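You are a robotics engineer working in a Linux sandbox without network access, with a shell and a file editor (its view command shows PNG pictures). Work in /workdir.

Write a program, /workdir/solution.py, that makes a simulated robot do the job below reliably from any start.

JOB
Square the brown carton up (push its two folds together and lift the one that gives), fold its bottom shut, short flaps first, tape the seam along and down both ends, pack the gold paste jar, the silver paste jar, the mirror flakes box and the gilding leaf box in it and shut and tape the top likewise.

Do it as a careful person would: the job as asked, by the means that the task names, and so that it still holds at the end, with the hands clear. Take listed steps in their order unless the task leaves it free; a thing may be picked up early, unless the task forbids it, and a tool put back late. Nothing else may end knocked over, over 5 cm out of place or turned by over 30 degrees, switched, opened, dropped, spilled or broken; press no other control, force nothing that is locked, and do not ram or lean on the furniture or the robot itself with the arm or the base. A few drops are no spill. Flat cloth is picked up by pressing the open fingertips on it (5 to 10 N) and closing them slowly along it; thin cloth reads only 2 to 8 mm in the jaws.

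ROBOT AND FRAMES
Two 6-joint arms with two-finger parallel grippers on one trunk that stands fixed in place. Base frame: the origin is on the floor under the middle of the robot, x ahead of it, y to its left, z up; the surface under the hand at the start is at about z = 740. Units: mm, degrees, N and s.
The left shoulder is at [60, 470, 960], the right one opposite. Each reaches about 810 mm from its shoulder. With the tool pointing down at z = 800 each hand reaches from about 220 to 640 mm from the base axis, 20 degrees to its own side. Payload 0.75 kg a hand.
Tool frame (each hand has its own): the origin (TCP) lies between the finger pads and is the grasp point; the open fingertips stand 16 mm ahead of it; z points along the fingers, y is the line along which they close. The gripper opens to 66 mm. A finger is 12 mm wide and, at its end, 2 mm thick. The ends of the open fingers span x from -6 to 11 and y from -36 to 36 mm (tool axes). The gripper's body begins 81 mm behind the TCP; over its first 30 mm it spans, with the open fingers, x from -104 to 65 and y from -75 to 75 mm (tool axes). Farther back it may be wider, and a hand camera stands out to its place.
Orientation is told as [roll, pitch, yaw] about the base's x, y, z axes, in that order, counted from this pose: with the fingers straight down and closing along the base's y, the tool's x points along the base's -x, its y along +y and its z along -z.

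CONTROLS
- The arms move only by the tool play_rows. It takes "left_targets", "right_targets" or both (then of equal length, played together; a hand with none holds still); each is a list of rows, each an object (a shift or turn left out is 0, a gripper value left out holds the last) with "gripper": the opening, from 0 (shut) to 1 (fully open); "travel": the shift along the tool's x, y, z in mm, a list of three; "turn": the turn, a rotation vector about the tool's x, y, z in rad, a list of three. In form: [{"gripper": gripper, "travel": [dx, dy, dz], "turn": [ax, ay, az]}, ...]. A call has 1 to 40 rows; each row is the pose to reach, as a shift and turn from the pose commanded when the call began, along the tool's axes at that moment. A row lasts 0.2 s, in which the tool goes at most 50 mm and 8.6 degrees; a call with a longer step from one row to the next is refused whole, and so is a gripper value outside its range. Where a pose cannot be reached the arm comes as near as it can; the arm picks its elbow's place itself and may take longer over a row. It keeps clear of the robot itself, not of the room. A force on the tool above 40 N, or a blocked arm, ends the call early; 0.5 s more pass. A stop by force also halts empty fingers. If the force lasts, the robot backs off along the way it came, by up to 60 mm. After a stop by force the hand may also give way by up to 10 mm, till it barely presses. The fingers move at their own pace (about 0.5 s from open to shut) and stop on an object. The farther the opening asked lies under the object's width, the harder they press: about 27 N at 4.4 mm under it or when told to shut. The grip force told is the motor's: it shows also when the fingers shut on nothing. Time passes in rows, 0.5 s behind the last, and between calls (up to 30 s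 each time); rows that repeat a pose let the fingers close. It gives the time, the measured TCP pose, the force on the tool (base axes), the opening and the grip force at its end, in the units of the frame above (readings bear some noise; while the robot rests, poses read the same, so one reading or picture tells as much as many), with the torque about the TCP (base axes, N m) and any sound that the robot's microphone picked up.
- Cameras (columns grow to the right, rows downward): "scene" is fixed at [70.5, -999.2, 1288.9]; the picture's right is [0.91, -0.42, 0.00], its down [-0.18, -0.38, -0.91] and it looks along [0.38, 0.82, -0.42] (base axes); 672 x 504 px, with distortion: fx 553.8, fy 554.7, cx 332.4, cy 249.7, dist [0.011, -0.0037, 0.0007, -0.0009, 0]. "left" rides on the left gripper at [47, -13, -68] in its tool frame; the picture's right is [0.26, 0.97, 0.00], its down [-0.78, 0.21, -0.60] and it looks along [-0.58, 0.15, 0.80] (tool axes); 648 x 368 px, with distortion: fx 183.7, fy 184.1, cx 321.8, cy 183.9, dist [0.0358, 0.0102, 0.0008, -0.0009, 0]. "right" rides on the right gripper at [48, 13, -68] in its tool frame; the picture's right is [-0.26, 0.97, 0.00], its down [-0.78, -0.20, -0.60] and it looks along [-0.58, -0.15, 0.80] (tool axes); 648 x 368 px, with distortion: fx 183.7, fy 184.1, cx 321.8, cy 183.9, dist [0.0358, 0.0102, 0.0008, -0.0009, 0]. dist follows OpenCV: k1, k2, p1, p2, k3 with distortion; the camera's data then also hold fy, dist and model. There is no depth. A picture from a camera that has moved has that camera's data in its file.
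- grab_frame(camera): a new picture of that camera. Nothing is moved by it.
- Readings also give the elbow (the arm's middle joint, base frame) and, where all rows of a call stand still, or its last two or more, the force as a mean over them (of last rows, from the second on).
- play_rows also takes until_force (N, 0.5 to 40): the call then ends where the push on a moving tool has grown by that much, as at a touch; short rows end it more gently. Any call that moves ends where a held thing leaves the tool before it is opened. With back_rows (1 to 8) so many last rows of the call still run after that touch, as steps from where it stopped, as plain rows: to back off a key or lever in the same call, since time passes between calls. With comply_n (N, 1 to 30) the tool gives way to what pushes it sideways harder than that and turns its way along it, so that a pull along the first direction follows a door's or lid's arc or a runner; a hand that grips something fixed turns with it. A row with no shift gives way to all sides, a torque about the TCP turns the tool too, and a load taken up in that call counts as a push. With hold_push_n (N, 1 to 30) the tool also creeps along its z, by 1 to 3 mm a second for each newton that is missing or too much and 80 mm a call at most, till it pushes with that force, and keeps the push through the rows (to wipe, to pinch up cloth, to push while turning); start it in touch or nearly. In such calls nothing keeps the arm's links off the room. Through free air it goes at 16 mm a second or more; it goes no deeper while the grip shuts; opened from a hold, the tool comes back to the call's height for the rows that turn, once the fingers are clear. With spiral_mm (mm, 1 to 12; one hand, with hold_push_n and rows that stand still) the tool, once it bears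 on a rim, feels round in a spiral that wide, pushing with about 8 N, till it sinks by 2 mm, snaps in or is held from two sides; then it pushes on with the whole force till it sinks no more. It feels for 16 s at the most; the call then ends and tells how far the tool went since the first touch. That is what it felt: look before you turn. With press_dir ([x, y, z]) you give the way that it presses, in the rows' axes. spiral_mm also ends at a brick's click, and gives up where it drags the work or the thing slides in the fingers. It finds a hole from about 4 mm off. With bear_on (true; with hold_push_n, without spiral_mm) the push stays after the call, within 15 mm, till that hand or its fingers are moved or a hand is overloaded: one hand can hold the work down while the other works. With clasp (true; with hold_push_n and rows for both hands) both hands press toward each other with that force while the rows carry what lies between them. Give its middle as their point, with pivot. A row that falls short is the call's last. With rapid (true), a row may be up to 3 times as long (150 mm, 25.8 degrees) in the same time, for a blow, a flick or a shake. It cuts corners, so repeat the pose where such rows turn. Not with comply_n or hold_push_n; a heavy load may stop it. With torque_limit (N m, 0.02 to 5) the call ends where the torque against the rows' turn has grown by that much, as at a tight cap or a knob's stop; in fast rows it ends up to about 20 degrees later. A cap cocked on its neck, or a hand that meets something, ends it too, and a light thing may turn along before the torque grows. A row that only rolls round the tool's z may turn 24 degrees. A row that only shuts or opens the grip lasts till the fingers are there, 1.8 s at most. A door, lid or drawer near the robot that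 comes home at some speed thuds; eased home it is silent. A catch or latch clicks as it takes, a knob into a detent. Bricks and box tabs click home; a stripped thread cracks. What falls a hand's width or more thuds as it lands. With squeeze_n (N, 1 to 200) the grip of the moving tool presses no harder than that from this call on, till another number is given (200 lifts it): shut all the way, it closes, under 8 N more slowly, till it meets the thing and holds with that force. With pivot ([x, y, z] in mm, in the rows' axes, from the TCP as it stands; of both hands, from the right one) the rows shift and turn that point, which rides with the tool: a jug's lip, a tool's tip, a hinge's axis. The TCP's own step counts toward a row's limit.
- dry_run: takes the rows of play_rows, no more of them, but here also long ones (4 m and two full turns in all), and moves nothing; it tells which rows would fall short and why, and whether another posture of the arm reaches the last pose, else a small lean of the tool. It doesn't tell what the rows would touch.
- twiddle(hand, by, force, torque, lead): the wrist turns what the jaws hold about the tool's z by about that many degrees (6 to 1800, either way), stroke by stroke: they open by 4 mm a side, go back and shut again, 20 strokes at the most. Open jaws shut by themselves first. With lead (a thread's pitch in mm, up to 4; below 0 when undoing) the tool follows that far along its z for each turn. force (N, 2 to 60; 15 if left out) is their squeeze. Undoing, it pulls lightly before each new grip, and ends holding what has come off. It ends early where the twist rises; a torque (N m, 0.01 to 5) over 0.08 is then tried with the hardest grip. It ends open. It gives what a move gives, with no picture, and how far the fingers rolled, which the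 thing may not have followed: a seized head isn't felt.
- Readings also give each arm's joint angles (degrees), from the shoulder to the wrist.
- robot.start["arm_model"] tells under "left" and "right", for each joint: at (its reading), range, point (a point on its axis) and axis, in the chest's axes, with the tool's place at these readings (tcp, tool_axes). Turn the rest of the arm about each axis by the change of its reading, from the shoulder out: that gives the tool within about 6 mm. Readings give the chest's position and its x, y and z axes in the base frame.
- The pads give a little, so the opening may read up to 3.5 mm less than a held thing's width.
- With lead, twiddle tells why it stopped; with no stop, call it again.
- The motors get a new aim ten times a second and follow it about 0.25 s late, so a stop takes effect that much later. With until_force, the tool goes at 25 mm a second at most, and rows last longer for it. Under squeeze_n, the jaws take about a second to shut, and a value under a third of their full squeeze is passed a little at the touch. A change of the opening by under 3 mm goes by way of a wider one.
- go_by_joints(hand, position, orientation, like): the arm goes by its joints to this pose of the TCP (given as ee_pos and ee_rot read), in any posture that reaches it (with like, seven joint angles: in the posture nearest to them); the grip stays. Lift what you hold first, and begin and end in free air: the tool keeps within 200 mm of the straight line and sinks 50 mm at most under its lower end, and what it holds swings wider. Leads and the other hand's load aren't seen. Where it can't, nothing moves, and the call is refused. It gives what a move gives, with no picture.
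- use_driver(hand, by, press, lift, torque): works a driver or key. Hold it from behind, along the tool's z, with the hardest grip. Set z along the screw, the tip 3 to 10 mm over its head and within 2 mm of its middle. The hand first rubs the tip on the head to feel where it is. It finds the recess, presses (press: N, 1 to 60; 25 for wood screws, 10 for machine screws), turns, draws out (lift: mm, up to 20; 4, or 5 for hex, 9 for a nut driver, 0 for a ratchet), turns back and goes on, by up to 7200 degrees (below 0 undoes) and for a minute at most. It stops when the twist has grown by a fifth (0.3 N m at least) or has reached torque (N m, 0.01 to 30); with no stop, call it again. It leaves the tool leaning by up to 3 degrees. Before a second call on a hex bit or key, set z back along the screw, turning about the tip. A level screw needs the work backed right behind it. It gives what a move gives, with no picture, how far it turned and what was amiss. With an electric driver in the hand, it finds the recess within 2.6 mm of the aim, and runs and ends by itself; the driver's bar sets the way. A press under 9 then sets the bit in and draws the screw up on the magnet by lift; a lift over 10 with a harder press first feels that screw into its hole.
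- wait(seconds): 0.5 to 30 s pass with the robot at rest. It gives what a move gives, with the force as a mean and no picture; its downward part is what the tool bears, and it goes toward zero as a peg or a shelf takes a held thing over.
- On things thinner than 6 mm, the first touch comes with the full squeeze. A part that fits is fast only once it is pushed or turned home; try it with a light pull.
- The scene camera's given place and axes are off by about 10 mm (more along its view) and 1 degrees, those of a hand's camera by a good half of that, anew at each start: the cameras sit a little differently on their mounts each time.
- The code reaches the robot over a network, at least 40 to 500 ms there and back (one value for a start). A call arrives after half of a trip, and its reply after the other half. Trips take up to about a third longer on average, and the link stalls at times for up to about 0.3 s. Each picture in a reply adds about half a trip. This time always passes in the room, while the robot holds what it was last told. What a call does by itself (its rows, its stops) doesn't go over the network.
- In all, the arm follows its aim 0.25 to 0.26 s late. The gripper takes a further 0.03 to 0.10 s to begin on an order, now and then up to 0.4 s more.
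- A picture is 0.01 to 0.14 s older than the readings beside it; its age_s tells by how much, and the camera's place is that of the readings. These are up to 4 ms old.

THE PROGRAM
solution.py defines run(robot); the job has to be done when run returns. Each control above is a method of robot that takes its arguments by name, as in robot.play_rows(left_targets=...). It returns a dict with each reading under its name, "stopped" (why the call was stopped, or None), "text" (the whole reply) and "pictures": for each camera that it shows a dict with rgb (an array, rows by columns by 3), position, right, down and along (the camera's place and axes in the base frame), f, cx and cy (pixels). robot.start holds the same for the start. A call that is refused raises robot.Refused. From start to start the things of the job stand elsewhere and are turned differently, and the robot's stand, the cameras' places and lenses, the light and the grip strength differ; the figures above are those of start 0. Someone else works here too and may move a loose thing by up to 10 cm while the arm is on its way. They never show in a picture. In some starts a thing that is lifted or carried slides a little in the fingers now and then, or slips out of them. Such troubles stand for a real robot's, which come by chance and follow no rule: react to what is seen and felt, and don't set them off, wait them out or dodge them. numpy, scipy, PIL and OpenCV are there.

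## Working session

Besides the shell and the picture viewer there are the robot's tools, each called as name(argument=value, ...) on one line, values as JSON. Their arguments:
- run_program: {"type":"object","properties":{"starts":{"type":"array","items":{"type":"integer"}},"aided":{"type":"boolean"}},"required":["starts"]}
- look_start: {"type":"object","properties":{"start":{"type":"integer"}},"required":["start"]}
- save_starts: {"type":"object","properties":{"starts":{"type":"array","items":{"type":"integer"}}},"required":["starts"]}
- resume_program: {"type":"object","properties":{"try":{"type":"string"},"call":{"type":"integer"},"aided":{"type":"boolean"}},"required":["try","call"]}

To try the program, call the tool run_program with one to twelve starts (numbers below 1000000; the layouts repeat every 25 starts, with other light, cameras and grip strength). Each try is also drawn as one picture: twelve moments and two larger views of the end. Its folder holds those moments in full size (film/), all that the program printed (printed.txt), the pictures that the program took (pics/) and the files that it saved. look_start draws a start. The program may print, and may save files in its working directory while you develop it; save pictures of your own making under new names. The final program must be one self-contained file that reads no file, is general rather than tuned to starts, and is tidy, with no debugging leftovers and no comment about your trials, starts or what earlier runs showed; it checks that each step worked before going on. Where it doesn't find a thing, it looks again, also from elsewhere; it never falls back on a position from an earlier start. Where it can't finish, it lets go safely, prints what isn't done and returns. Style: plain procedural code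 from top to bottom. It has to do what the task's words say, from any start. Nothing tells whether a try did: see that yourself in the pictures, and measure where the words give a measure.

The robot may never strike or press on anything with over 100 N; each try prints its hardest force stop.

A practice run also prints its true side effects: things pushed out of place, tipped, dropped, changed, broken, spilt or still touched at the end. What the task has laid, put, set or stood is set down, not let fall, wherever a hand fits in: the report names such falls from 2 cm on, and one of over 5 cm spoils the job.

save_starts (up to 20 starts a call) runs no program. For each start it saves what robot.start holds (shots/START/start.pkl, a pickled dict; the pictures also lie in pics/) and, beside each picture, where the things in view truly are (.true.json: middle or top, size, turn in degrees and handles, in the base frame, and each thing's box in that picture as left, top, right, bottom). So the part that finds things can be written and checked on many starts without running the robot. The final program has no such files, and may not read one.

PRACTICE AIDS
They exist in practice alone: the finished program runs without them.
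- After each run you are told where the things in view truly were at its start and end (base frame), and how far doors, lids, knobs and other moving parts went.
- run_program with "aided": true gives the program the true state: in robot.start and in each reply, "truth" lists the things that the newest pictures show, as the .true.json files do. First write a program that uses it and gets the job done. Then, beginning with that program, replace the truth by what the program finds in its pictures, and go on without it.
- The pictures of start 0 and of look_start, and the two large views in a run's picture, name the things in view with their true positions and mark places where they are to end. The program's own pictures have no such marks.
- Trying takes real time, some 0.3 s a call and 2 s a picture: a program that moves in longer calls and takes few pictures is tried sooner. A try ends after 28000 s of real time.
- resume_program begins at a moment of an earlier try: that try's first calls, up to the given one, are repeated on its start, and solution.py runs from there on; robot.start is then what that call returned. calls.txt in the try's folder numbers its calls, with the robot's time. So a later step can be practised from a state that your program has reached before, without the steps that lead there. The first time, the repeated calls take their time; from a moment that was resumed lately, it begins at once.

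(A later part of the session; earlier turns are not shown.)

View /workdir/v/a.png

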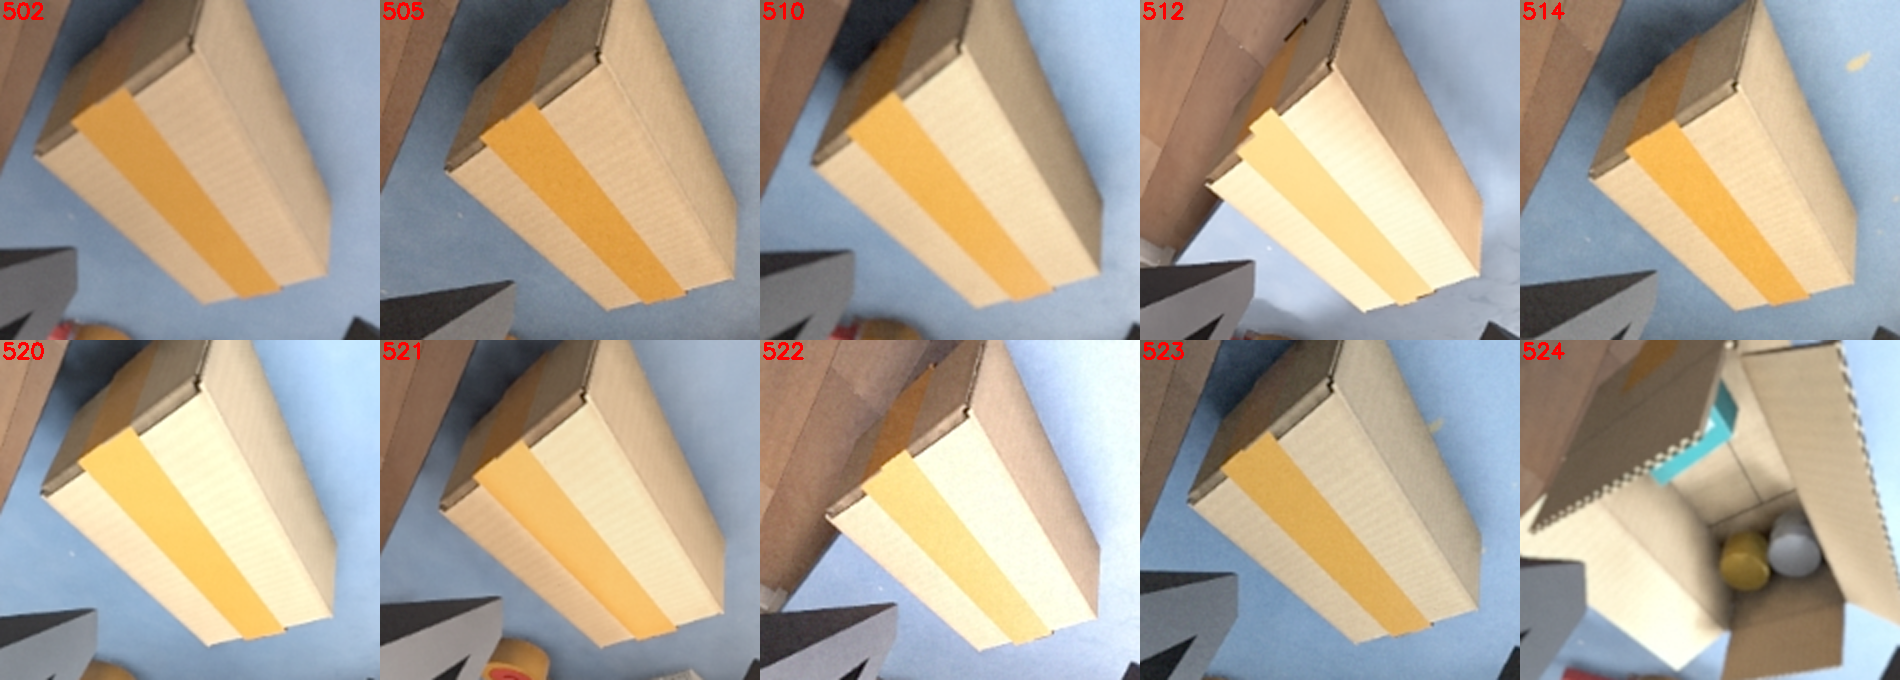

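View /workdir/runs/081_start524/film.png

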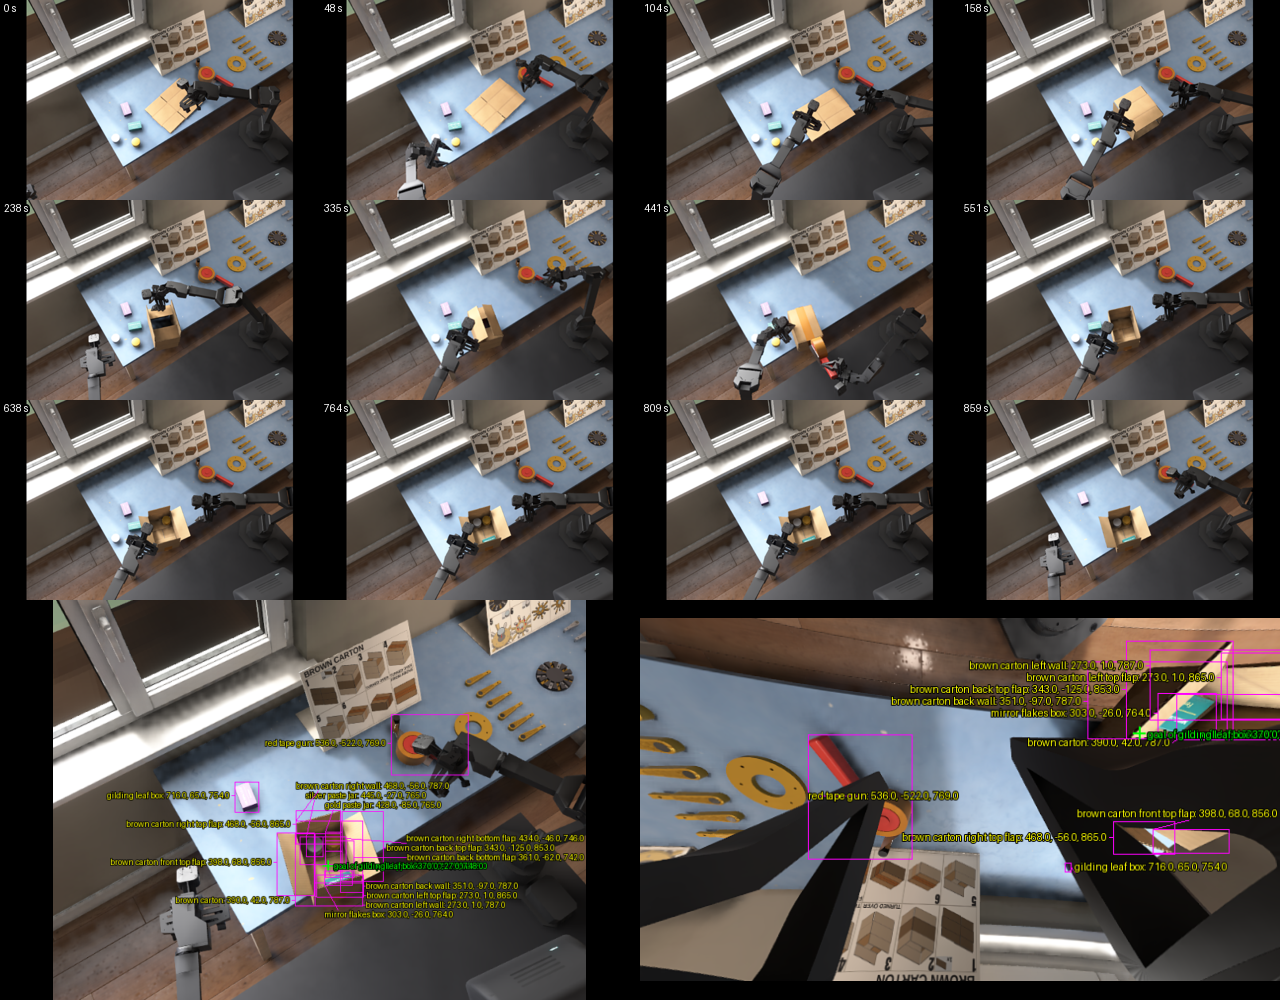

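```bash
cd /workdir/dev && cat items.py
```

```text
def zone(at, u0, u1, half):
    return block((vec(at[0], at[1], TABLE), rot(Z, at[2])), (u0 + u1) / 2 * X, ((u1 - u0) / 2, half, 1))


WORK_ZONE = [zone(WORK, -118, 118, 88), zone(WORK, -175, 190, 42)]
OPEN_CARTON = carton_boxes("upright", np.r_[WORK, 90, 0, 0, -55, -55])


def fits_in(hand, pose, boxes, gap=6):
    """Whether the open hand can come down to this pose and leave it again."""
    path = trace(hand, [pose, away(pose, 70)])
    return bool(path) and ease(path) > 2.5 and min(clearance(hand, path, boxes + [STAND]), clearance(hand, path, [TABLE_TOP], first=12)) > gap


def grasp_pose(name, at, heading, lean, side):
    R = rot(Z, heading) @ rot(X, side) @ rot(Y, -lean) @ DOWN
    return tip(vec(at[0], at[1], TABLE + max(S["size"][name][2] - 16, 4 + 0.58 * abs(side))), R)


def grasps(name, at, boxes, packing, gap=6, hands=BOTH):
    """The ways to take hold of an item, best first: hand, heading, lean and sideways lean."""
    ways = []
    for hand in (hand for hand in hands if stretch(hand, at) < 760):
        ahead = bearing(hand, at)
        headings = [(ahead + turn, 0) for turn in range(-140, 141, 20)] if "jar" in name else [
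            (at[2] + turn + off, off) for turn in (0, 180) for off in (0, -14, 14)]
        for (heading, off), lean, side in product(headings, (10, 18, 28) if packing else (-15, 0, 10, 18, 28, 42), (0, -7, 7)):
            turn = abs(wrap(heading - ahead))
            cost = abs(lean - 15) + 3 * abs(side) + 3 * abs(off) + turn / 6 + max(turn - 80, 0) / 2 + stretch(hand, at) / 10
            ways.append((cost, hand, heading, lean, side))
    return (way[1:] for way in sorted(ways) if fits_in(way[1], grasp_pose(name, at, *way[2:]), boxes, gap))


def still_there(name, hand):
    before = S["items"][name]
    find_item(name, look(hand))
    return np.linalg.norm(S["items"][name][:2] - before[:2]) < 5


def take_item(name, plan):
    """Pick an item up. plan gives the grasp, and whatever goes with it, for where the item is."""
    for _ in range(6):
        way, rest = plan()
        hand, before = way[0], S["items"][name]
        travel({OTHER[hand]: REST[OTHER[hand]], hand: away(grasp_pose(name, before, *way[1:]), 65)}, {hand: 1})
        views = look(hand)
        find_item(name, views)
        if find_missing(views):
            continue
        at = S["items"][name]
        turn = wrap(at[2] - before[2], 180) * ("box" in name)
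        pose = grasp_pose(name, at, way[1] + turn, *way[2:])
        if steps(aim(hand), away(pose, 65), 10, 8) > 1 or not trace(hand, [pose]):
            continue
        move({hand: away(pose, 32)}, mm=15)
        settle(hand, within=2.5)
        if still_there(name, hand) and steps(aim(hand), pose, 35, 1) < 1:
            move({hand: pose}, mm=10)
            if tool(hand)[0][2] - pose[0][2] < 8 and -9 < jaws(hand, 0) - S["size"][name][1] < 6:
                break
            jaws(hand, 1)
            move({hand: away(pose, 65)}, mm=20)
            find_item(name, [])
    else:
        raise Trouble(f"I didn't get hold of the {name}")
    S["holds"][hand], S["held"][hand] = name, np.array([(3.5, 0, 16, S["size"][name][0] / 2 + 2)])
    S["home"] = hand, name, S["items"].pop(name), pose
    move({hand: away(pose, 70)}, mm=20)
    return hand, rest


def plan_drag(name):
    """A hand, and its poses with the fingertips on the item, that draw the item to where it can be grasped. They press far
    enough behind its leading edge for it not to tip."""
    at, size, boxes = S["items"][name], S["size"][name], things(name)
    hands = sorted(BOTH, key=lambda hand: stretch(hand, at))
    for packing, far, turn, hand in product((True, False), (70, 110, 150, 200), sorted(range(-160, 161, 20), key=abs), hands):
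        way = -vec(*cs(bearing(hand, at) + turn), 0)
        places = np.linspace(at, at + far * way, 9)
        rims = np.array([item_points(name, place) for place in places])
        gaps = np.min([plan_gap(rims, on_table(boxes)), lookup(S["clutter"], cell_of(rims)), lookup(S["room"], cell_of(rims))], (0, 2))
        if gaps[1:].min() < min(gaps[0], 8) - 1 or not all(any(grasps(name, place, boxes, packing)) for place in places[-2:]):
            continue
        edge = size[0] / 2 if "jar" in name else 0.5 / np.max(np.abs(way @ rot(Z, at[2])) / size)
        lead = min(max(edge - 1.35 * size[2], 10 - edge), 7 * ramp(stretch(hand, at), 735, 760))
        points = places * (1, 1, 0) + lead * way + (TABLE + size[2]) * Z
        leans = np.interp(stretch(hand, points), [450, 600, 700, 765], [0, 14, 39, 58])
        for side, more, heading in product((0, -15, 15), (0, 12, -12, 25), (0, 30, -30, 70, -70)):
            turns = [slant(rot(Z, bearing(hand, p)), side, -lean - more, heading) for p, lean in zip(points, leans)]
            poses = [tip(p, R, (8, np.clip(-30 * R[2, 1], -7, 7), 16)) for p, R in zip(points, turns)]
            path = trace(hand, [up(poses[0], 40), *poses, up(poses[-1], 40)])
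            if path and ease(path) > 1 and clearance(hand, path, boxes + [STAND, TABLE_TOP], 10) > 4:
                return hand, poses, places[-1]
    raise Trouble(f"I can't get at the {name}")


def drag(name):
    hand, poses, to = plan_drag(name)
    travel({OTHER[hand]: REST[OTHER[hand]], hand: up(poses[0], 40)}, {hand: 1})
    if still_there(name, hand) and steps(aim(hand), poses[0], 43, 1) < 1:
        move({hand: up(poses[0], 10)}, mm=8, grip={hand: 0.15})
        move({hand: poses[0]}, mm=3, push={hand: -7 * Z})
        play({hand: solve(hand, [between(a, b, t) for a, b in zip(poses, poses[1:]) for t in (0.33, 0.67, 1)])})
        move({hand: up(poses[-1], 15)}, mm=5, push={hand: 0 * Z})
        move({hand: up(poses[-1], 50)}, grip={hand: 1})
        S["items"][name] = to
        find_item(name, look(hand))


def bring_in_reach(name):
    for _ in range(4):
        if not any(grasps(name, S["items"][name], things(name), False)):
            drag(name)


def let_go(hand, pose):
    """Lower the held item to this pose and open the fingers."""
    name = S["holds"][hand]
    if width(hand) < 15:
        raise Trouble(f"the {name} has slipped from the fingers")
    move({hand: pose}, mm=5)
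    jaws(hand, (S["size"][name][1] + 13) / 66)
    S["holds"][hand], S["held"][hand] = None, NOTHING


def free_spots(hand, name, zones):
    """The places and turns outside these zones at which a hand may set an item down, and the item's two ends there."""
    cells = GRID[::2, ::2][stretch(hand, GRID[::2, ::2]) < 665]
    spots = np.vstack([np.c_[cells[:, :2], bearing(hand, cells.T) + turn] for turn in (0, -25, 25, -50, 50)])
    half = 20 * ("box" in name) * np.c_[np.transpose(cs(spots[:, 2])), 0 * spots[:, 2]]
    ends = np.stack([spots - half, spots + half])
    free = ((lookup(S["room"], cell_of(ends)) > 28) & (lookup(S["clutter"], cell_of(ends)) > 65) & (plan_gap(ends, zones) > 42)
            & (plan_gap(ends, things(name)) > 46) & (plan_gap(ends, gun_boxes(gun_on_table(S["gun"]))) > 100)).all(0)
    return spots[free], ends[:, free]


def parking(name, at, now, later, hands=BOTH):
    """The cheapest grasp and free place to put an item aside: outside the zones needed now and, if it can be, later.
    If the only hand that reaches it has no such place, it passes the item to where the other hand can take it on."""
    def can_set(spot):
        return fits_in(hand, grasp_pose(name, spot, spot[2], *way[2:]), boxes, 10)
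    boxes, found = things(name), []
    ways = [way for hand in hands for way in islice(grasps(name, at, boxes, False, 6, [hand]), 1)]
    for way in ways:
        hand = way[0]
        spots, ends = free_spots(hand, name, now)
        cost = (np.linalg.norm(spots[:, :2] - at[:2], axis=1) + 2000 * (plan_gap(ends, later) < 42).any(0)
                + 3 * np.maximum(np.abs(stretch(hand, spots) - 450) - 120, 0) + 2 * np.abs(spots[:, 2] - bearing(hand, spots.T)))
        order = np.argsort(cost)
        for k in np.r_[order[:300], order[300::20]]:
            if can_set(spots[k]) and (cost[k] > 2000 or fits_in(hand, grasp_pose(name, spots[k], spots[k, 2], 24, 0), OPEN_CARTON, 15)):
                found.append((cost[k] + 4 * way[2] + 6 * abs(way[3]), way, spots[k]))
                break
    if len(ways) == 1 < len(hands) and all(f[0] > 2000 for f in found):
        spots = free_spots(hand, name, [])[0]
        cost = np.max([stretch(h, spots) + 2 * np.abs(spots[:, 2] - bearing(h, spots.T)) for h in BOTH], 0)
        for spot in spots[np.argsort(cost)[:400:8]]:
            if can_set(spot) and any(grasps(name, spot, boxes, False, 12, [OTHER[hand]])):
                onward = parking(name, spot, now, later, [OTHER[hand]])
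                found += [(onward[0] + 300, way, spot)] if onward else []
                break
    return min(found, key=lambda f: f[0], default=None)


def put_aside(name, now, later):
    def plan():
        bring_in_reach(name)
        found = parking(name, S["items"][name], now, later)
        if not found:
            raise Trouble(f"there is no room to put the {name} aside")
        _, way, to = found
        return way, (to, grasp_pose(name, to, to[2], *way[2:]))
    hand, (to, pose) = take_item(name, plan)
    travel({hand: away(pose, 70)})
    move({hand: away(pose, 18)}, mm=12)
    if tool(hand)[0][2] - aim(hand)[0][2] > 9:
        raise Trouble(f"something lies where the {name} was to go")
    settle(hand, within=3)
    let_go(hand, pose)
    S["items"][name] = to
    move({hand: away(pose, 65)}, mm=20)
    find_item(name, look(hand))


def in_the_way(zones):
    return [name for name, at in S["items"].items() if plan_gap(np.vstack([item_points(name, at), at]), zones).min() < 4]


def make_room(now, later):
    """Move the items out of the zones needed now. Those that will be in the way later, or hard to pack, go too if there is
    a place where they can stay; the ones farthest from the right hand have the least choice and go first."""
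    S["needed"] = now
    for _ in range(12):
        urgent = in_the_way(now)
        awkward = [n for n, at in S["items"].items() if n in in_the_way(later) or not any(grasps(n, at, OPEN_CARTON, True, 12))]
        for name in sorted(set(urgent + awkward), key=lambda n: -stretch("right", S["items"][n])):
            found = parking(name, S["items"][name], now, later)
            if found and (name in urgent or found[0] < 2000):
                break
        else:
            if not urgent:
                return
            name = urgent[0]
        put_aside(name, now, later)
    if in_the_way(now):
        raise Trouble("I can't make room on the table")


def keep_room():
    """Take away what has got in the way since room was made, where that can be done."""
    for name in in_the_way(S["needed"]):
        if not S["holds"]["right"] and parking(name, S["items"][name], S["needed"], WORK_ZONE):
            put_aside(name, S["needed"], WORK_ZONE)
```

```bash
cd /workdir/dev && cat arm.py; sed -n 505,580p box.py; head -30 t36.py; cat mk2.sh
```

```text
from contextlib import suppress
from functools import partial
from itertools import islice, product

import cv2
import numpy as np
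from scipy.ndimage import correlate1d, gaussian_filter1d
from scipy.optimize import least_squares
from scipy.spatial.transform import Rotation as Rot

X, Y, Z = np.eye(3)
TABLE = 740.0
SIDE = {"left": -1, "right": 1}
DOWN = np.diag([-1.0, 1.0, -1.0])
FLANGE = np.array([[0, 0, 1.0], [0, 1, 0], [-1, 0, 0]])
HAND = 199.744
Q_MIN = np.array([-175, -104, 2, -175, -105, -175.0])
Q_MAX = np.array([175, 70, 178, 175, 126, 175.0])
# How far the servos give, in degrees per N m, and the dead band of their friction.
GIVE = np.array([0.3, 0.185, 0.12, 0.6, 0.3, 0.6])
STICK = np.array([0.13, 0.55, 0.42, 0.1, 0.2, 0.15])
STICK_LOAD = np.array([0, 0.08, 0, 0, 0, 0])
NOTHING = np.zeros((0, 4))

S = {}


class Trouble(Exception):
    pass


def vec(*a):
    return np.array(a, float)


def unit(v):
    return np.asarray(v, float) / (np.linalg.norm(v, axis=-1, keepdims=True) + 1e-12)


def cs(deg):
    return np.cos(np.radians(deg)), np.sin(np.radians(deg))


def rot(axis, deg):
    return cv2.Rodrigues(np.asarray(axis, float) * np.radians(deg))[0]


def turn_of(R):
    return Rot.from_matrix(R).as_rotvec(degrees=True)


def wrap(a, period=360):
    return (a + period / 2) % period - period / 2


def frame(z, y):
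    """Tool axes with the fingers along z and closing as nearly along y as can be."""
    z = unit(z)
    y = unit(y - z * (z @ y))
    return np.column_stack([np.cross(y, z), y, z])


def compose(a, b):
    return a[0] + a[1] @ b[0], a[1] @ b[1]


def inverse(a):
    return -a[1].T @ a[0], a[1].T


def nudge(a, x):
    return a[0] + x[:3], rot(x[3:6], 1) @ a[1]


def between(a, b, t):
    return a[0] + (b[0] - a[0]) * t, a[1] @ rot(turn_of(a[1].T @ b[1]), t)


def shoulder(hand):
    return vec(60, -470 * SIDE[hand], 960)


def chain(hand, q):
    """Tool pose, elbow, wrist and joint axes at the joint angles q."""
    s = SIDE[hand]
    R = rot(Z, s * q[0]) @ rot(Y, q[1])
    elbow = shoulder(hand) + R @ vec(59.55, 0, 300)
    R = R @ rot(Y, q[2] - 90)
    wrist = elbow + 300 * R[:, 0]
    axes = [s * Z, R[:, 1], R[:, 1], s * R[:, 0]]
    R = R @ rot(X, s * q[3]) @ rot(Y, q[4])
    axes += [R[:, 1], s * R[:, 0]]
    R = R @ rot(X, s * q[5])
    return (wrist + HAND * R[:, 0], R @ FLANGE), elbow, wrist, np.array(axes)


def fk(hand, q):
    return chain(hand, q)[0]


def weight_torque(hand, q):
    (p, R), elbow, wrist, axes = chain(hand, q)
    base = shoulder(hand)
    kg, at = S["load"][hand]
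    parts = [(0.79, base + 0.74 * (elbow - base), 2), (0.74, elbow + 0.57 * (wrist - elbow), 3),
             (0.81, p + R @ vec(-20, 0, -110), 6), (kg, p + R @ at, 6)]
    joints = np.array([base, base, elbow, wrist, wrist, wrist])
    torque = np.zeros(6)
    for mass, c, n in parts:
        arm = c - joints[:n]
        torque[:n] += mass * 9.81e-3 * (arm[:, 0] * axes[:n, 1] - arm[:, 1] * axes[:n, 0])
    return torque


def ik(hand, pose, near=None):
    """Joint angles for a tool pose (elbow up), or None where it is out of reach."""
    s = SIDE[hand]
    w = pose[0] - HAND * pose[1][:, 2] - shoulder(hand)
    d, upper = np.linalg.norm(w), np.hypot(59.55, 300)
    if not 20 < d < upper + 300:
        return None
    waist, rise = np.degrees([np.arctan2(w[1], w[0]), np.arcsin(w[2] / d)])
    q1 = 90 - rise - np.degrees(np.arccos((upper**2 + d * d - 300**2) / (2 * upper * d)) + np.arctan2(59.55, 300))
    dip = np.degrees(np.arccos((300**2 + d * d - upper**2) / (600 * d))) - rise
    M = (rot(Z, waist) @ rot(Y, dip)).T @ pose[1] @ FLANGE.T
    a, b, c = np.degrees([np.arctan2(M[1, 0], -M[2, 0]), np.arccos(np.clip(M[0, 0], -1, 1)), np.arctan2(M[0, 1], M[0, 2])])
    ways = [vec(s * waist, q1, dip - q1 + 90, wrap(s * a + f), k * b, wrap(s * c + f)) for f, k in ((0, 1), (180, -1))]
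    return ways[0] if near is None else min(ways, key=lambda q: np.abs(q - near).sum())


def read_pose(hand):
    r = S["last"]
    return vec(*r[hand + "_ee_pos"]), Rot.from_euler("xyz", r[hand + "_ee_rot"], degrees=True).as_matrix() @ DOWN


def read_joints(hand):
    told = np.delete(vec(*S["last"][hand + "_joint angles"]), 2)
    fine = ik(hand, read_pose(hand), told)
    return fine if fine is not None and np.abs(fine - told).max() < 0.5 else told


def true_joints(hand):
    return read_joints(hand) + S["offset"][hand]


def pose_at(hand, q):
    return compose(S["base"][hand], fk(hand, q))


def joints_for(hand, pose, near=None):
    return ik(hand, compose(inverse(S["base"][hand]), pose), near)


def tool(hand):
    return pose_at(hand, true_joints(hand))


def aim(hand):
    return pose_at(hand, S["aim"][hand])


def width(hand):
    return S["last"][hand + "_gripper_width"]


def resend(hand):
    p, R = S["sent"][hand]
    S["last"] = S["robot"].go_by_joints(hand=hand, position=p.tolist(), like=S["last"][hand + "_joint angles"],
                                        orientation=Rot.from_matrix(R @ DOWN).as_euler("xyz", degrees=True).tolist())


def resync(hand):
    """Take the place where the arm stands as its aim, and tell it so."""
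    for key in "lean", "trim":
        S[key][hand] = np.zeros(6)
    S["aim"][hand] = true_joints(hand)
    S["sent"][hand] = command(hand, S["aim"][hand], np.zeros(3))
    resend(hand)


def begin(robot):
    S.clear()
    S.update(robot=robot, last=robot.start, sent={}, aim={}, lean={}, trim={}, push={}, grip={h: 1.0 for h in SIDE},
             offset={h: np.zeros(6) for h in SIDE}, mount={h: np.zeros(6) for h in ("left", "right", "scene")},
             load={h: (0.0, np.zeros(3)) for h in SIDE}, held={h: NOTHING for h in SIDE},
             base={h: (np.zeros(3), np.eye(3)) for h in SIDE}, point={h: np.zeros(3) for h in SIDE},
             holds={h: None for h in SIDE}, gain={},
             size=dict(ITEMS), items={}, packed={}, maybe=[], faint=[], needed=[])


def push_torque(hand, q, force):
    (p, R), elbow, wrist, axes = chain(hand, q)
    return np.cross(axes, p + R @ S["point"][hand] - np.array([shoulder(hand)] * 2 + [elbow] + [wrist] * 3)) @ force / 1000


def command(hand, q, force, eased=False):
    """The pose to ask for so that the soft, sticky joints come to rest at q and push with this force."""
    S["lean"][hand] = np.clip(S["lean"][hand] + (q - S["aim"][hand]) / 0.12, -1, 1)
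    S["aim"][hand], S["push"][hand] = q, force
    torque = push_torque(hand, q, force) - weight_torque(hand, q)
    ahead = S["lean"][hand] * (STICK + STICK_LOAD * np.abs(torque)) * (not eased)
    return fk(hand, q - S["offset"][hand] + GIVE * torque + ahead + S["trim"][hand])


def steps(a, b, mm, deg):
    return max(np.linalg.norm(b[0] - a[0]) / mm, np.linalg.norm(turn_of(a[1].T @ b[1])) / deg)


def send(poses):
    """Play rows that lead through these poses. Gives the reason if the call was stopped."""
    rows = {}
    for h in poses:
        moves = [compose(inverse(S["sent"][h]), pose) for pose in poses[h]]
        rows[h + "_targets"] = [{"gripper": S["grip"][h], "travel": p.tolist(), "turn": np.radians(turn_of(R)).tolist()} for p, R in moves]
    S["last"] = S["robot"].play_rows(**rows)
    S["sent"].update({h: poses[h][-1] for h in poses})
    S["heard"] += str(S["last"].get("heard"))
    return S["last"]["stopped"]


def pace(hand, a, b):
    """The rows that a joint step takes; a stretched or laden arm goes slowly."""
    laden = S["load"][hand][0] > 0
    return max(abs(b[1] - a[1]) / 2.4, abs(b[2] - a[2]) / 4.5) * (laden or min(a[2], b[2]) < 50)


def play(paths, grip=None, push=None):
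    """Play joint paths while the pushes change evenly. Friction in the joints reads as force, and a stop comes from how
    much that reading changes within a call, so a strained arm is eased in a call of its own first."""
    S["heard"] = ""
    strained = [h for h in paths if np.linalg.norm(S["last"][h + "_contact_force"] + S["push"][h]) > 14]
    why = strained and send({h: [command(h, S["aim"][h], S["push"][h], True)] for h in strained})
    S["grip"].update(grip or {})
    count = max(map(len, paths.values()))
    paths = {h: np.array(path + path[-1:] * (count - len(path))) for h, path in paths.items()}
    push = {h: (push or {}).get(h, S["push"][h]) for h in paths}
    forces = {h: np.linspace(S["push"][h], push[h], count + 1) for h in paths}
    asked = {h: [S["sent"][h]] for h in paths}
    for k in range(count):
        n = max(pace(h, S["aim"][h], paths[h][k]) for h in paths)
        new = {h: command(h, paths[h][k], forces[h][k + 1]) for h in paths}
        n = int(max(n, *(steps(asked[h][-1], new[h], 49, 8.4) for h in paths))) + 1
        for h in paths:
            asked[h] += [between(asked[h][-1], new[h], (i + 1) / n) for i in range(n)]
    for first in range(1, len(asked[h]), 40):
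        why = why or send({h: asked[h][first:first + 40] for h in paths})
    if not why and any(steps(tool(h), aim(h), 45, 14) > 1 for h in paths):
        why = "a hand didn't get where it was sent"
    if why:
        for h in SIDE:
            (resync if h in paths else resend)(h)
        if "left the tool" not in why or any(S["holds"].values()):
            raise Trouble(why)
        k = np.argmin(sum(np.abs(paths[h] - S["aim"][h]).sum(1) for h in paths))
        play({h: list(paths[h][k:]) for h in paths}, push=push)


def solve(hand, poses, q=None):
    q = S["aim"][hand] if q is None else q
    path = []
    for pose in poses:
        q, before = joints_for(hand, pose, q), q
        if q is None or (q < Q_MIN + 1).any() or (q > Q_MAX - 1).any() or np.abs(q - before).max() > 45:
            raise Trouble(f"the {hand} hand can't reach {np.round(pose[0])}")
        path.append(q)
    return path


def move(goals, mm=30, deg=7, grip=None, push=None):
    """Straight moves of one or both hands, at mm and deg a row."""
    n = int(max(steps(aim(h), g, mm, deg) for h, g in goals.items())) + 1
    play({h: solve(h, [between(aim(h), g, (k + 1) / n) for k in range(n)]) for h, g in goals.items()}, grip, push)


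def swing_path(hand, goal, q0):
    """Joint path through free air: the wrist turns by its joints while the fingertips keep to a line."""
    q1, p0 = joints_for(hand, goal), pose_at(hand, q0)[0]
    if q1 is None:
        raise Trouble(f"the {hand} hand can't reach {np.round(goal[0])}")
    n = int(max(np.abs(q1 - q0).max() / 7.5, np.linalg.norm(goal[0] - p0) / 42)) + 1
    path = []
    for t in np.arange(1, n + 1) / n:
        q = q0 + (q1 - q0) * t
        low = p0[2] + (goal[0][2] - p0[2]) * t - pose_at(hand, q)[0][2]
        reach = np.linalg.norm((fk(hand, q)[0] - shoulder(hand))[:2])
        q[1] -= np.degrees(max(low, 0) / reach)
        path.append(q)
    return path


def swing(goals, grip=None):
    play({h: swing_path(h, g, S["aim"][h]) for h, g in goals.items()}, grip)


def hold(hands, rows=1, grip=None, push=None):
    play({h: [S["aim"][h]] * rows for h in hands}, grip, push)


def jaws(hand, opening):
    hold([hand], 2, {hand: opening})
    return width(hand)


def settle(*hands, within=1.5):
    """In free air: creep on until the hands are where they were sent."""
    for _ in range(3):
        off = [h for h in hands if np.linalg.norm(tool(h)[0] - aim(h)[0]) > within]
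        if not off:
            return
        for h in off:
            miss = S["aim"][h] - true_joints(h)
            stuck = miss * S["lean"][h] > 0
            S["trim"][h] = np.clip(np.where(stuck, S["trim"][h] + 0.8 * miss, 0.5 * S["trim"][h] + 0.3 * miss), -1.5, 1.5)
            S["lean"][h] = np.where(np.abs(miss) > 0.08, np.sign(miss), S["lean"][h])
        hold(off)
    """Bend the long top flaps outward, so that the hands get in."""
    def flaps(angle, lift=0):
        c, s = cs(angle)
        return {h: compose(rim(), tip(vec(0, -SIDE[h] * (70 + 48 * s), 48 * c + lift), slant(np.eye(3), 15 * SIDE[h], 0, 0), (3.5, 33 * SIDE[h], 16)))
                for h in BOTH}
    if S["at"][6:].min() > -25:
        bring_back()
    approach_carton(lambda: flaps(-25, 60), OPEN)
    move(flaps(-25), mm=15)
    play({h: solve(h, [flaps(a)[h] for a in range(-19, 101, 7)]) for h in BOTH})
    pause(2)
    play({h: solve(h, [flaps(a)[h] for a in range(88, 39, -12)]) for h in BOTH})
    lift_off(BOTH, 90)
    set_bends(0, -54)
    find_carton()
    if S["at"][6:].max() > -35:
        raise Trouble("the top flaps don't stay open")


def pack(name):
    """Set an item in the middle of the carton and push it to its end: the heavy jars side by side at the far end, since
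    the near one may overhang the table, and the boxes before them."""
    def plan():
        bring_in_reach(name)
        if not any(grasps(name, S["items"][name], things(name), True)) and parking(name, S["items"][name], WORK_ZONE, []):
            put_aside(name, WORK_ZONE, [])
        for upright in True, False:
            for way in grasps(name, S["items"][name], things(name), upright):
                return way, None
        raise Trouble(f"I can't get at the {name}")

    def inside(u, z):
        hand, w, lean = S["packed"][name]
        return {hand: compose((rim()[0] * (1, 1, 0), rim()[1]), tip(vec(u, w * (z < 100), TABLE + S["size"][name][2] - 9 + z),
                                                                    slant(np.eye(3), SIDE[hand] * (lean if z < 100 else 18), 0, 90 * SIDE[hand])))}
    end = 1 if "jar" in name else -int(name != list(ITEMS)[-1])
    if name in S["items"]:
        hand, _ = take_item(name, plan)
        w, lean = (15, 14) if "box" in name else (36, 18)
        if "jar" in name and any(other != name and place[1] * SIDE[hand] > 0 for other, place in S["packed"].items()):
            w, lean = -21, np.interp(stretch(hand, rim()[0]), [575, 640], [0, 20])
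        for more in 0, 3, 6, 9, 12:
            S["packed"][name] = hand, w * SIDE[hand], lean + more
            path = trace(hand, [inside(u, 0)[hand] for u in (-19, 19)])
            if path and ease(path) > 2:
                break
        travel(inside(0, 165))
        settle(hand, within=3)
        move(inside(0, 25), mm=20)
        settle(hand, within=2.5)
        move(inside(19 * end, 22), mm=8)
        let_go(hand, inside(19 * end, 0)[hand])
        move(inside(19 * end, 28), mm=12)
    else:
        hand = S["packed"][name][0]
        travel({OTHER[hand]: REST[OTHER[hand]], **inside(0, 165)})
        move(inside(0, 30), mm=20)
    if end:
        move(inside(-18 * end, 28), mm=15, grip={hand: 0})
        move(inside(-18 * end, 0), mm=12)
        move(inside(18 * end, 0), mm=6)
        move(inside(3 * end, 0))
        for opening in 0.6, 0.8, 1, 0.5:
            jaws(hand, opening)
    move(inside(0, 30))
    move(inside(0, 165))
    find_carton()


STEPS = [("look the table over", survey), ("square the carton up", square_up), ("stand it bottom up", stand_up),
         ("fold the bottom shut", shut_flaps), ("tape the bottom", tape_seam), ("turn it over", turn_over), ("open the top", splay),
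         *[("pack the " + name, partial(pack, name)) for name in ITEMS], ("fold the top shut", shut_flaps), ("tape the top", tape_seam)]
exec(open('mock2.py').read().split("def job(n)")[0].replace("xx","xx"))
def job(n):
    res=[]; rng=np.random.default_rng(n)
    for k in range(4):
        OUT.clear(); m=M(n); begin(m); S.update(copy.deepcopy(W[n])); set_carton('on its flaps',np.r_[WORK,90,90,90,90,90])
        S["gun's place"]=np.r_[S['gun'][:3],0]
        for h in SIDE: resync(h); S['aim'][h]=joints_for(h,REST[h]); S['sent'][h]=command(h,S['aim'][h],0*Z)
        S['last']=m.done()
        S['gun']=vec(rng.uniform(330,560),rng.uniform(-520,-300),rng.uniform(-180,180),k%2); g=S['gun']; S['slid']=0*Z
        try: take_gun(); r='ok'
        except Trouble as e: r=str(e)[:40]+str([[bool(tail_arc(a,s,l)) for a,t,l in((g,122 if g[3] else 70,range(-45,46,15)),(S["gun's place"],90,range(-45,1,15)))] for s in(1,-1)])+str(g)
        res.append(r+' '+';'.join(sorted(set(o.split()[0] for o in OUT))))
    return n,S["gun's place"],res
for r in Pool(2).imap(job,[n for n in sorted(W) if n<25]): print(*r)
#!/bin/bash
# mk2.sh [LAST step] [RETRY] [resume run] [resume call] ; "final" builds the clean file
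cd /workdir/dev; cat arm.py cam.py room.py see.py go.py items.py flat.py box.py main.py > ../solution.py
if [ "$1" != final ]; then
echo "LAST=${1:-99}; RETRY=${2:-0}; INSPECT=${3:-0}" >> ../solution.py; cat dbg2.py >> ../solution.py; fi
mkdir -p /tmp/mock; cd /tmp/mock; python3 -c "exec(open('/workdir/solution.py').read())" && python3 -m pyflakes /workdir/solution.py 2>/dev/null | head; wc -l /workdir/solution.py
```

```bash
cd /workdir/dev && cat room.py main.py; grep -ln "plan_drag" t*.py
```

```text
def hand_balls(hand, opening):
    """Balls (x, y, z, radius in the tool's frame) that cover the hand; the first twelve are the fingers."""
    fingers = [(x, s * (opening / 2 + y), z, r) for x, y, z, r in ((3.5, 2, 11, 5), (2, 5, -5, 10), (-10, 12, -25, 11), (10, 12, -25, 11),
                                                                  (-16, 16, -48, 14), (16, 16, -48, 14)) for s in (-1, 1)]
    bar = [(x, y, -85, 16) for x in (-10, 10) for y in (-63, -38, -13, 13, 38, 63)]
    return np.array(fingers + bar + [(54, 13 * SIDE[hand], -82, 13), (33, 13 * SIDE[hand], -84, 9), (-92, 0, -113, 30),
                                     (-52, 0, -125, 20), (-8, 0, -120, 34), (0, 0, -155, 38), (0, 0, -200, 36)])


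def arm_balls(hand, q, opening, held=None):
    pose, elbow, wrist, _ = chain(hand, q)
    balls = np.vstack([hand_balls(hand, opening), (held or S["held"])[hand]])
    t = np.arange(1, 7)[:, None] / 6
    points = np.vstack([pose[0] + balls[:, :3] @ pose[1].T, wrist + t * (elbow - wrist), elbow + t[:4] * (shoulder(hand) - elbow)])
    return S["base"][hand][0] + points @ S["base"][hand][1].T, np.r_[balls[:, 3], [36] * 10]


def box_distance(points, box):
    p, R, half = box
    d = np.abs((points - p) @ R) - half
    return np.linalg.norm(np.maximum(d, 0), axis=-1) + np.minimum(d.max(-1), 0)


def clearance(hand, path, boxes, opening=66, first=0):
    """The least gap between the arm on this path and the boxes, leaving out the first balls."""
    balls = [arm_balls(hand, q, opening) for q in path]
    points = np.array([p[first:] for p, _ in balls])
    return min([(box_distance(points, box) - balls[0][1][first:]).min() for box in boxes] + [999])


def arm_gap(paths, opening=66):
    gaps = []
    for k in range(max(map(len, paths.values()))):
        (a, ra), (b, rb) = [arm_balls(h, paths[h][min(k, len(paths[h]) - 1)], opening) for h in SIDE]
        gaps.append((np.linalg.norm(a[:, None] - b, axis=2) - ra[:, None] - rb).min())
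    return min(gaps)


def ease(path):
    """Degrees that a joint path keeps from the joints' ends, the stretched elbow and the straight wrist."""
    q = np.array(path)
    return min((q - Q_MIN).min(), (Q_MAX - q).min(), (q[:, 2].min() - 20) / 2, np.abs(q[:, 4]).min() - 6)


def trace(hand, poses, q=None):
    """The joint path through these poses, or None where the arm can't follow them."""
    path = []
    for pose in poses:
        q = joints_for(hand, pose, q)
        if q is None or (path and np.abs(q - path[-1]).max() > 25):
            return None
        path.append(q)
    return path


TABLE_TOP = (vec(500, 0, TABLE - 100), np.eye(3), vec(1000, 2000, 100))
STAND = (vec(-120, 0, 733), np.eye(3), vec(300, 605, 100))
BOARD, FLAP = 3.4, 72
CORNERS = np.array([(x, y, z) for x in (-1, 1) for y in (-1, 1) for z in (-1, 1)])
ITEMS = {"gold paste jar": vec(52, 52, 36), "silver paste jar": vec(52, 52, 36),
         "mirror flakes box": vec(80, 46, 34), "gilding leaf box": vec(85, 50, 28)}
ROLLER, GUN_HUB, GUN_GRIP = vec(141.5, -51, 0), vec(36.5, 8.5, 0), vec(-56, -17, 0)
GUN_PLATE = np.array([(x, y, z) for x, y in ((-38, -32), (145, -58), (150, -48), (70, 22), (-38, 24)) for z in (-29, -27)])
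# How the tape gun can rest, as the height of its middle and its axes: on its side plate, plate up, or on edge in three ways.
GUN_RESTS = [(z, rot(Y, pitch) @ rot(X, turn)) for z, pitch, turn in ((29, 0, 0), (28, -3.5, 180), (87.5, 129.6, 90), (48.9, 200.9, 90), (45.4, -6.6, 90))]


def corners(box):
    return box[0] + (CORNERS * box[2]) @ box[1].T


def block(pose, middle, half):
    return pose[0] + pose[1] @ middle, pose[1], vec(*half)


def drum(box):
    ring = [(*cs(a), z) for a in range(0, 360, 15) for z in (-1, 1)]
    return box[0] + (ring * box[2]) @ box[1].T


def panels(C, wall=90, bends=(0,) * 8):
    """The carton's walls and flaps as boxes. C's x runs along the seam and its z toward the end whose flaps are the
    first four bends: the short ones at -x and +x, then the long ones at -y and +y."""
    c, s = cs(wall)
    walls = [(-100 * X, vec(-s, -c, 0), 70, 41.6), (100 * X, vec(s, c, 0), 70, 41.6),
             (vec(70 * c, -70 * s, 0), -Y, 100, 45.5), (vec(-70 * c, 70 * s, 0), Y, 100, 45.5)]
    boxes = []
    for k, (middle, out, half, high) in enumerate(walls):
        middle, along = middle + out * BOARD / 2, vec(out[1], -out[0], 0)
        boxes.append((middle, np.column_stack([along, out, Z]), vec(half + 1, BOARD / 2, high + 1)))
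        for end, bend in (1, bends[k]), (-1, bends[k + 4]):
            R = rot(along, end * bend) @ np.column_stack([along, out, Z])
            boxes.append((middle + end * (high * Z + FLAP / 2 * R[:, 2]), R, vec(half - 3, BOARD / 2, FLAP / 2)))
    return [compose(C, box) + box[2:] for box in boxes]


def lying(x, y, yaw, wall):
    """The carton's pose as it lies on a long wall with its middle at x, y; z is toward the top flaps."""
    c, s = cs(wall)
    return compose((vec(x, y, TABLE), rot(Z, yaw)), (vec(70 * c, 0, BOARD + 70 * s), rot(X, -90)))


def item_box(name, at):
    return vec(at[0], at[1], TABLE + S["size"][name][2] / 2), rot(Z, at[2]), S["size"][name] / 2


def item_points(name, at, top_only=False):
    points = (drum if "jar" in name else corners)(item_box(name, at))
    return points[1::2] if top_only else points


def gun_on_table(at):
    """at holds the gun's place and turn, and the number of the way it rests."""
    z, R = GUN_RESTS[int(at[3])]
    return vec(at[0], at[1], TABLE + z), rot(Z, at[2]) @ R


def gun_boxes(G):
    return [block(G, vec(-88, -17, 0), (65, 11, 17)), block(G, GUN_HUB, (54, 54, 25)), block(G, vec(110, -40, 0), (44, 24, 29))]


def on_table(boxes):
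    return [box for box in boxes if corners(box)[:, 2].min() < TABLE + 45]


def plan_gap(points, boxes):
    """How far points are from the boxes, seen from above."""
    gaps = [np.full(points.shape[:-1], 999.0)]
    for box in boxes:
        (x, y), size, yaw = cv2.minAreaRect(corners(box)[:, :2].astype(np.float32))
        gaps.append(box_distance(points, (vec(x, y, 0), rot(Z, yaw), vec(*size, 9999) / 2)))
    return np.min(gaps, 0)


def gun_parts(G):
    return [("handle", corners(gun_boxes(G)[0])), ("roll", drum(gun_boxes(G)[1]))]


def get_clear():
    """After a mishap: stop pushing, lift the hands, a laden one first, and put back what they hold."""
    for hand in sorted(BOTH, key=lambda h: not S["holds"][h]):
        reach = [mm for mm in (70, 35, 10) if trace(hand, [away(aim(hand), mm)], S["aim"][hand])]
        with suppress(Trouble):
            move({hand: away(aim(hand), max(reach, default=0))}, mm=10, push={hand: 0 * Z})
    for hand in BOTH:
        if S["holds"][hand] == "gun":
            put_gun_back()
        elif S["holds"][hand]:
            _, name, at, pose = S["home"]
            if width(hand) > 15:
                travel({hand: away(pose, 70)})
                let_go(hand, pose)
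                move({hand: away(pose, 65)})
            S["items"][name], S["holds"][hand], S["held"][hand] = at, None, NOTHING


def attempt(step):
    for k in range(6):
        try:
            if k:
                get_clear()
                if "stance" in S:
                    find_carton()
            return step()
        except Exception as trouble:
            why = trouble
    return str(why)


def run(robot):
    begin(robot)
    for hand in BOTH:
        resync(hand)
    for k, (_, step) in enumerate(STEPS):
        why = attempt(step)
        if why:
            print(f"Stopped: {why}. Not done: {', '.join(name for name, _ in STEPS[k:])}.")
            with suppress(Trouble, robot.Refused):
                get_clear()
            break
    with suppress(Trouble, robot.Refused):
        travel(REST, OPEN)
t20.py
```

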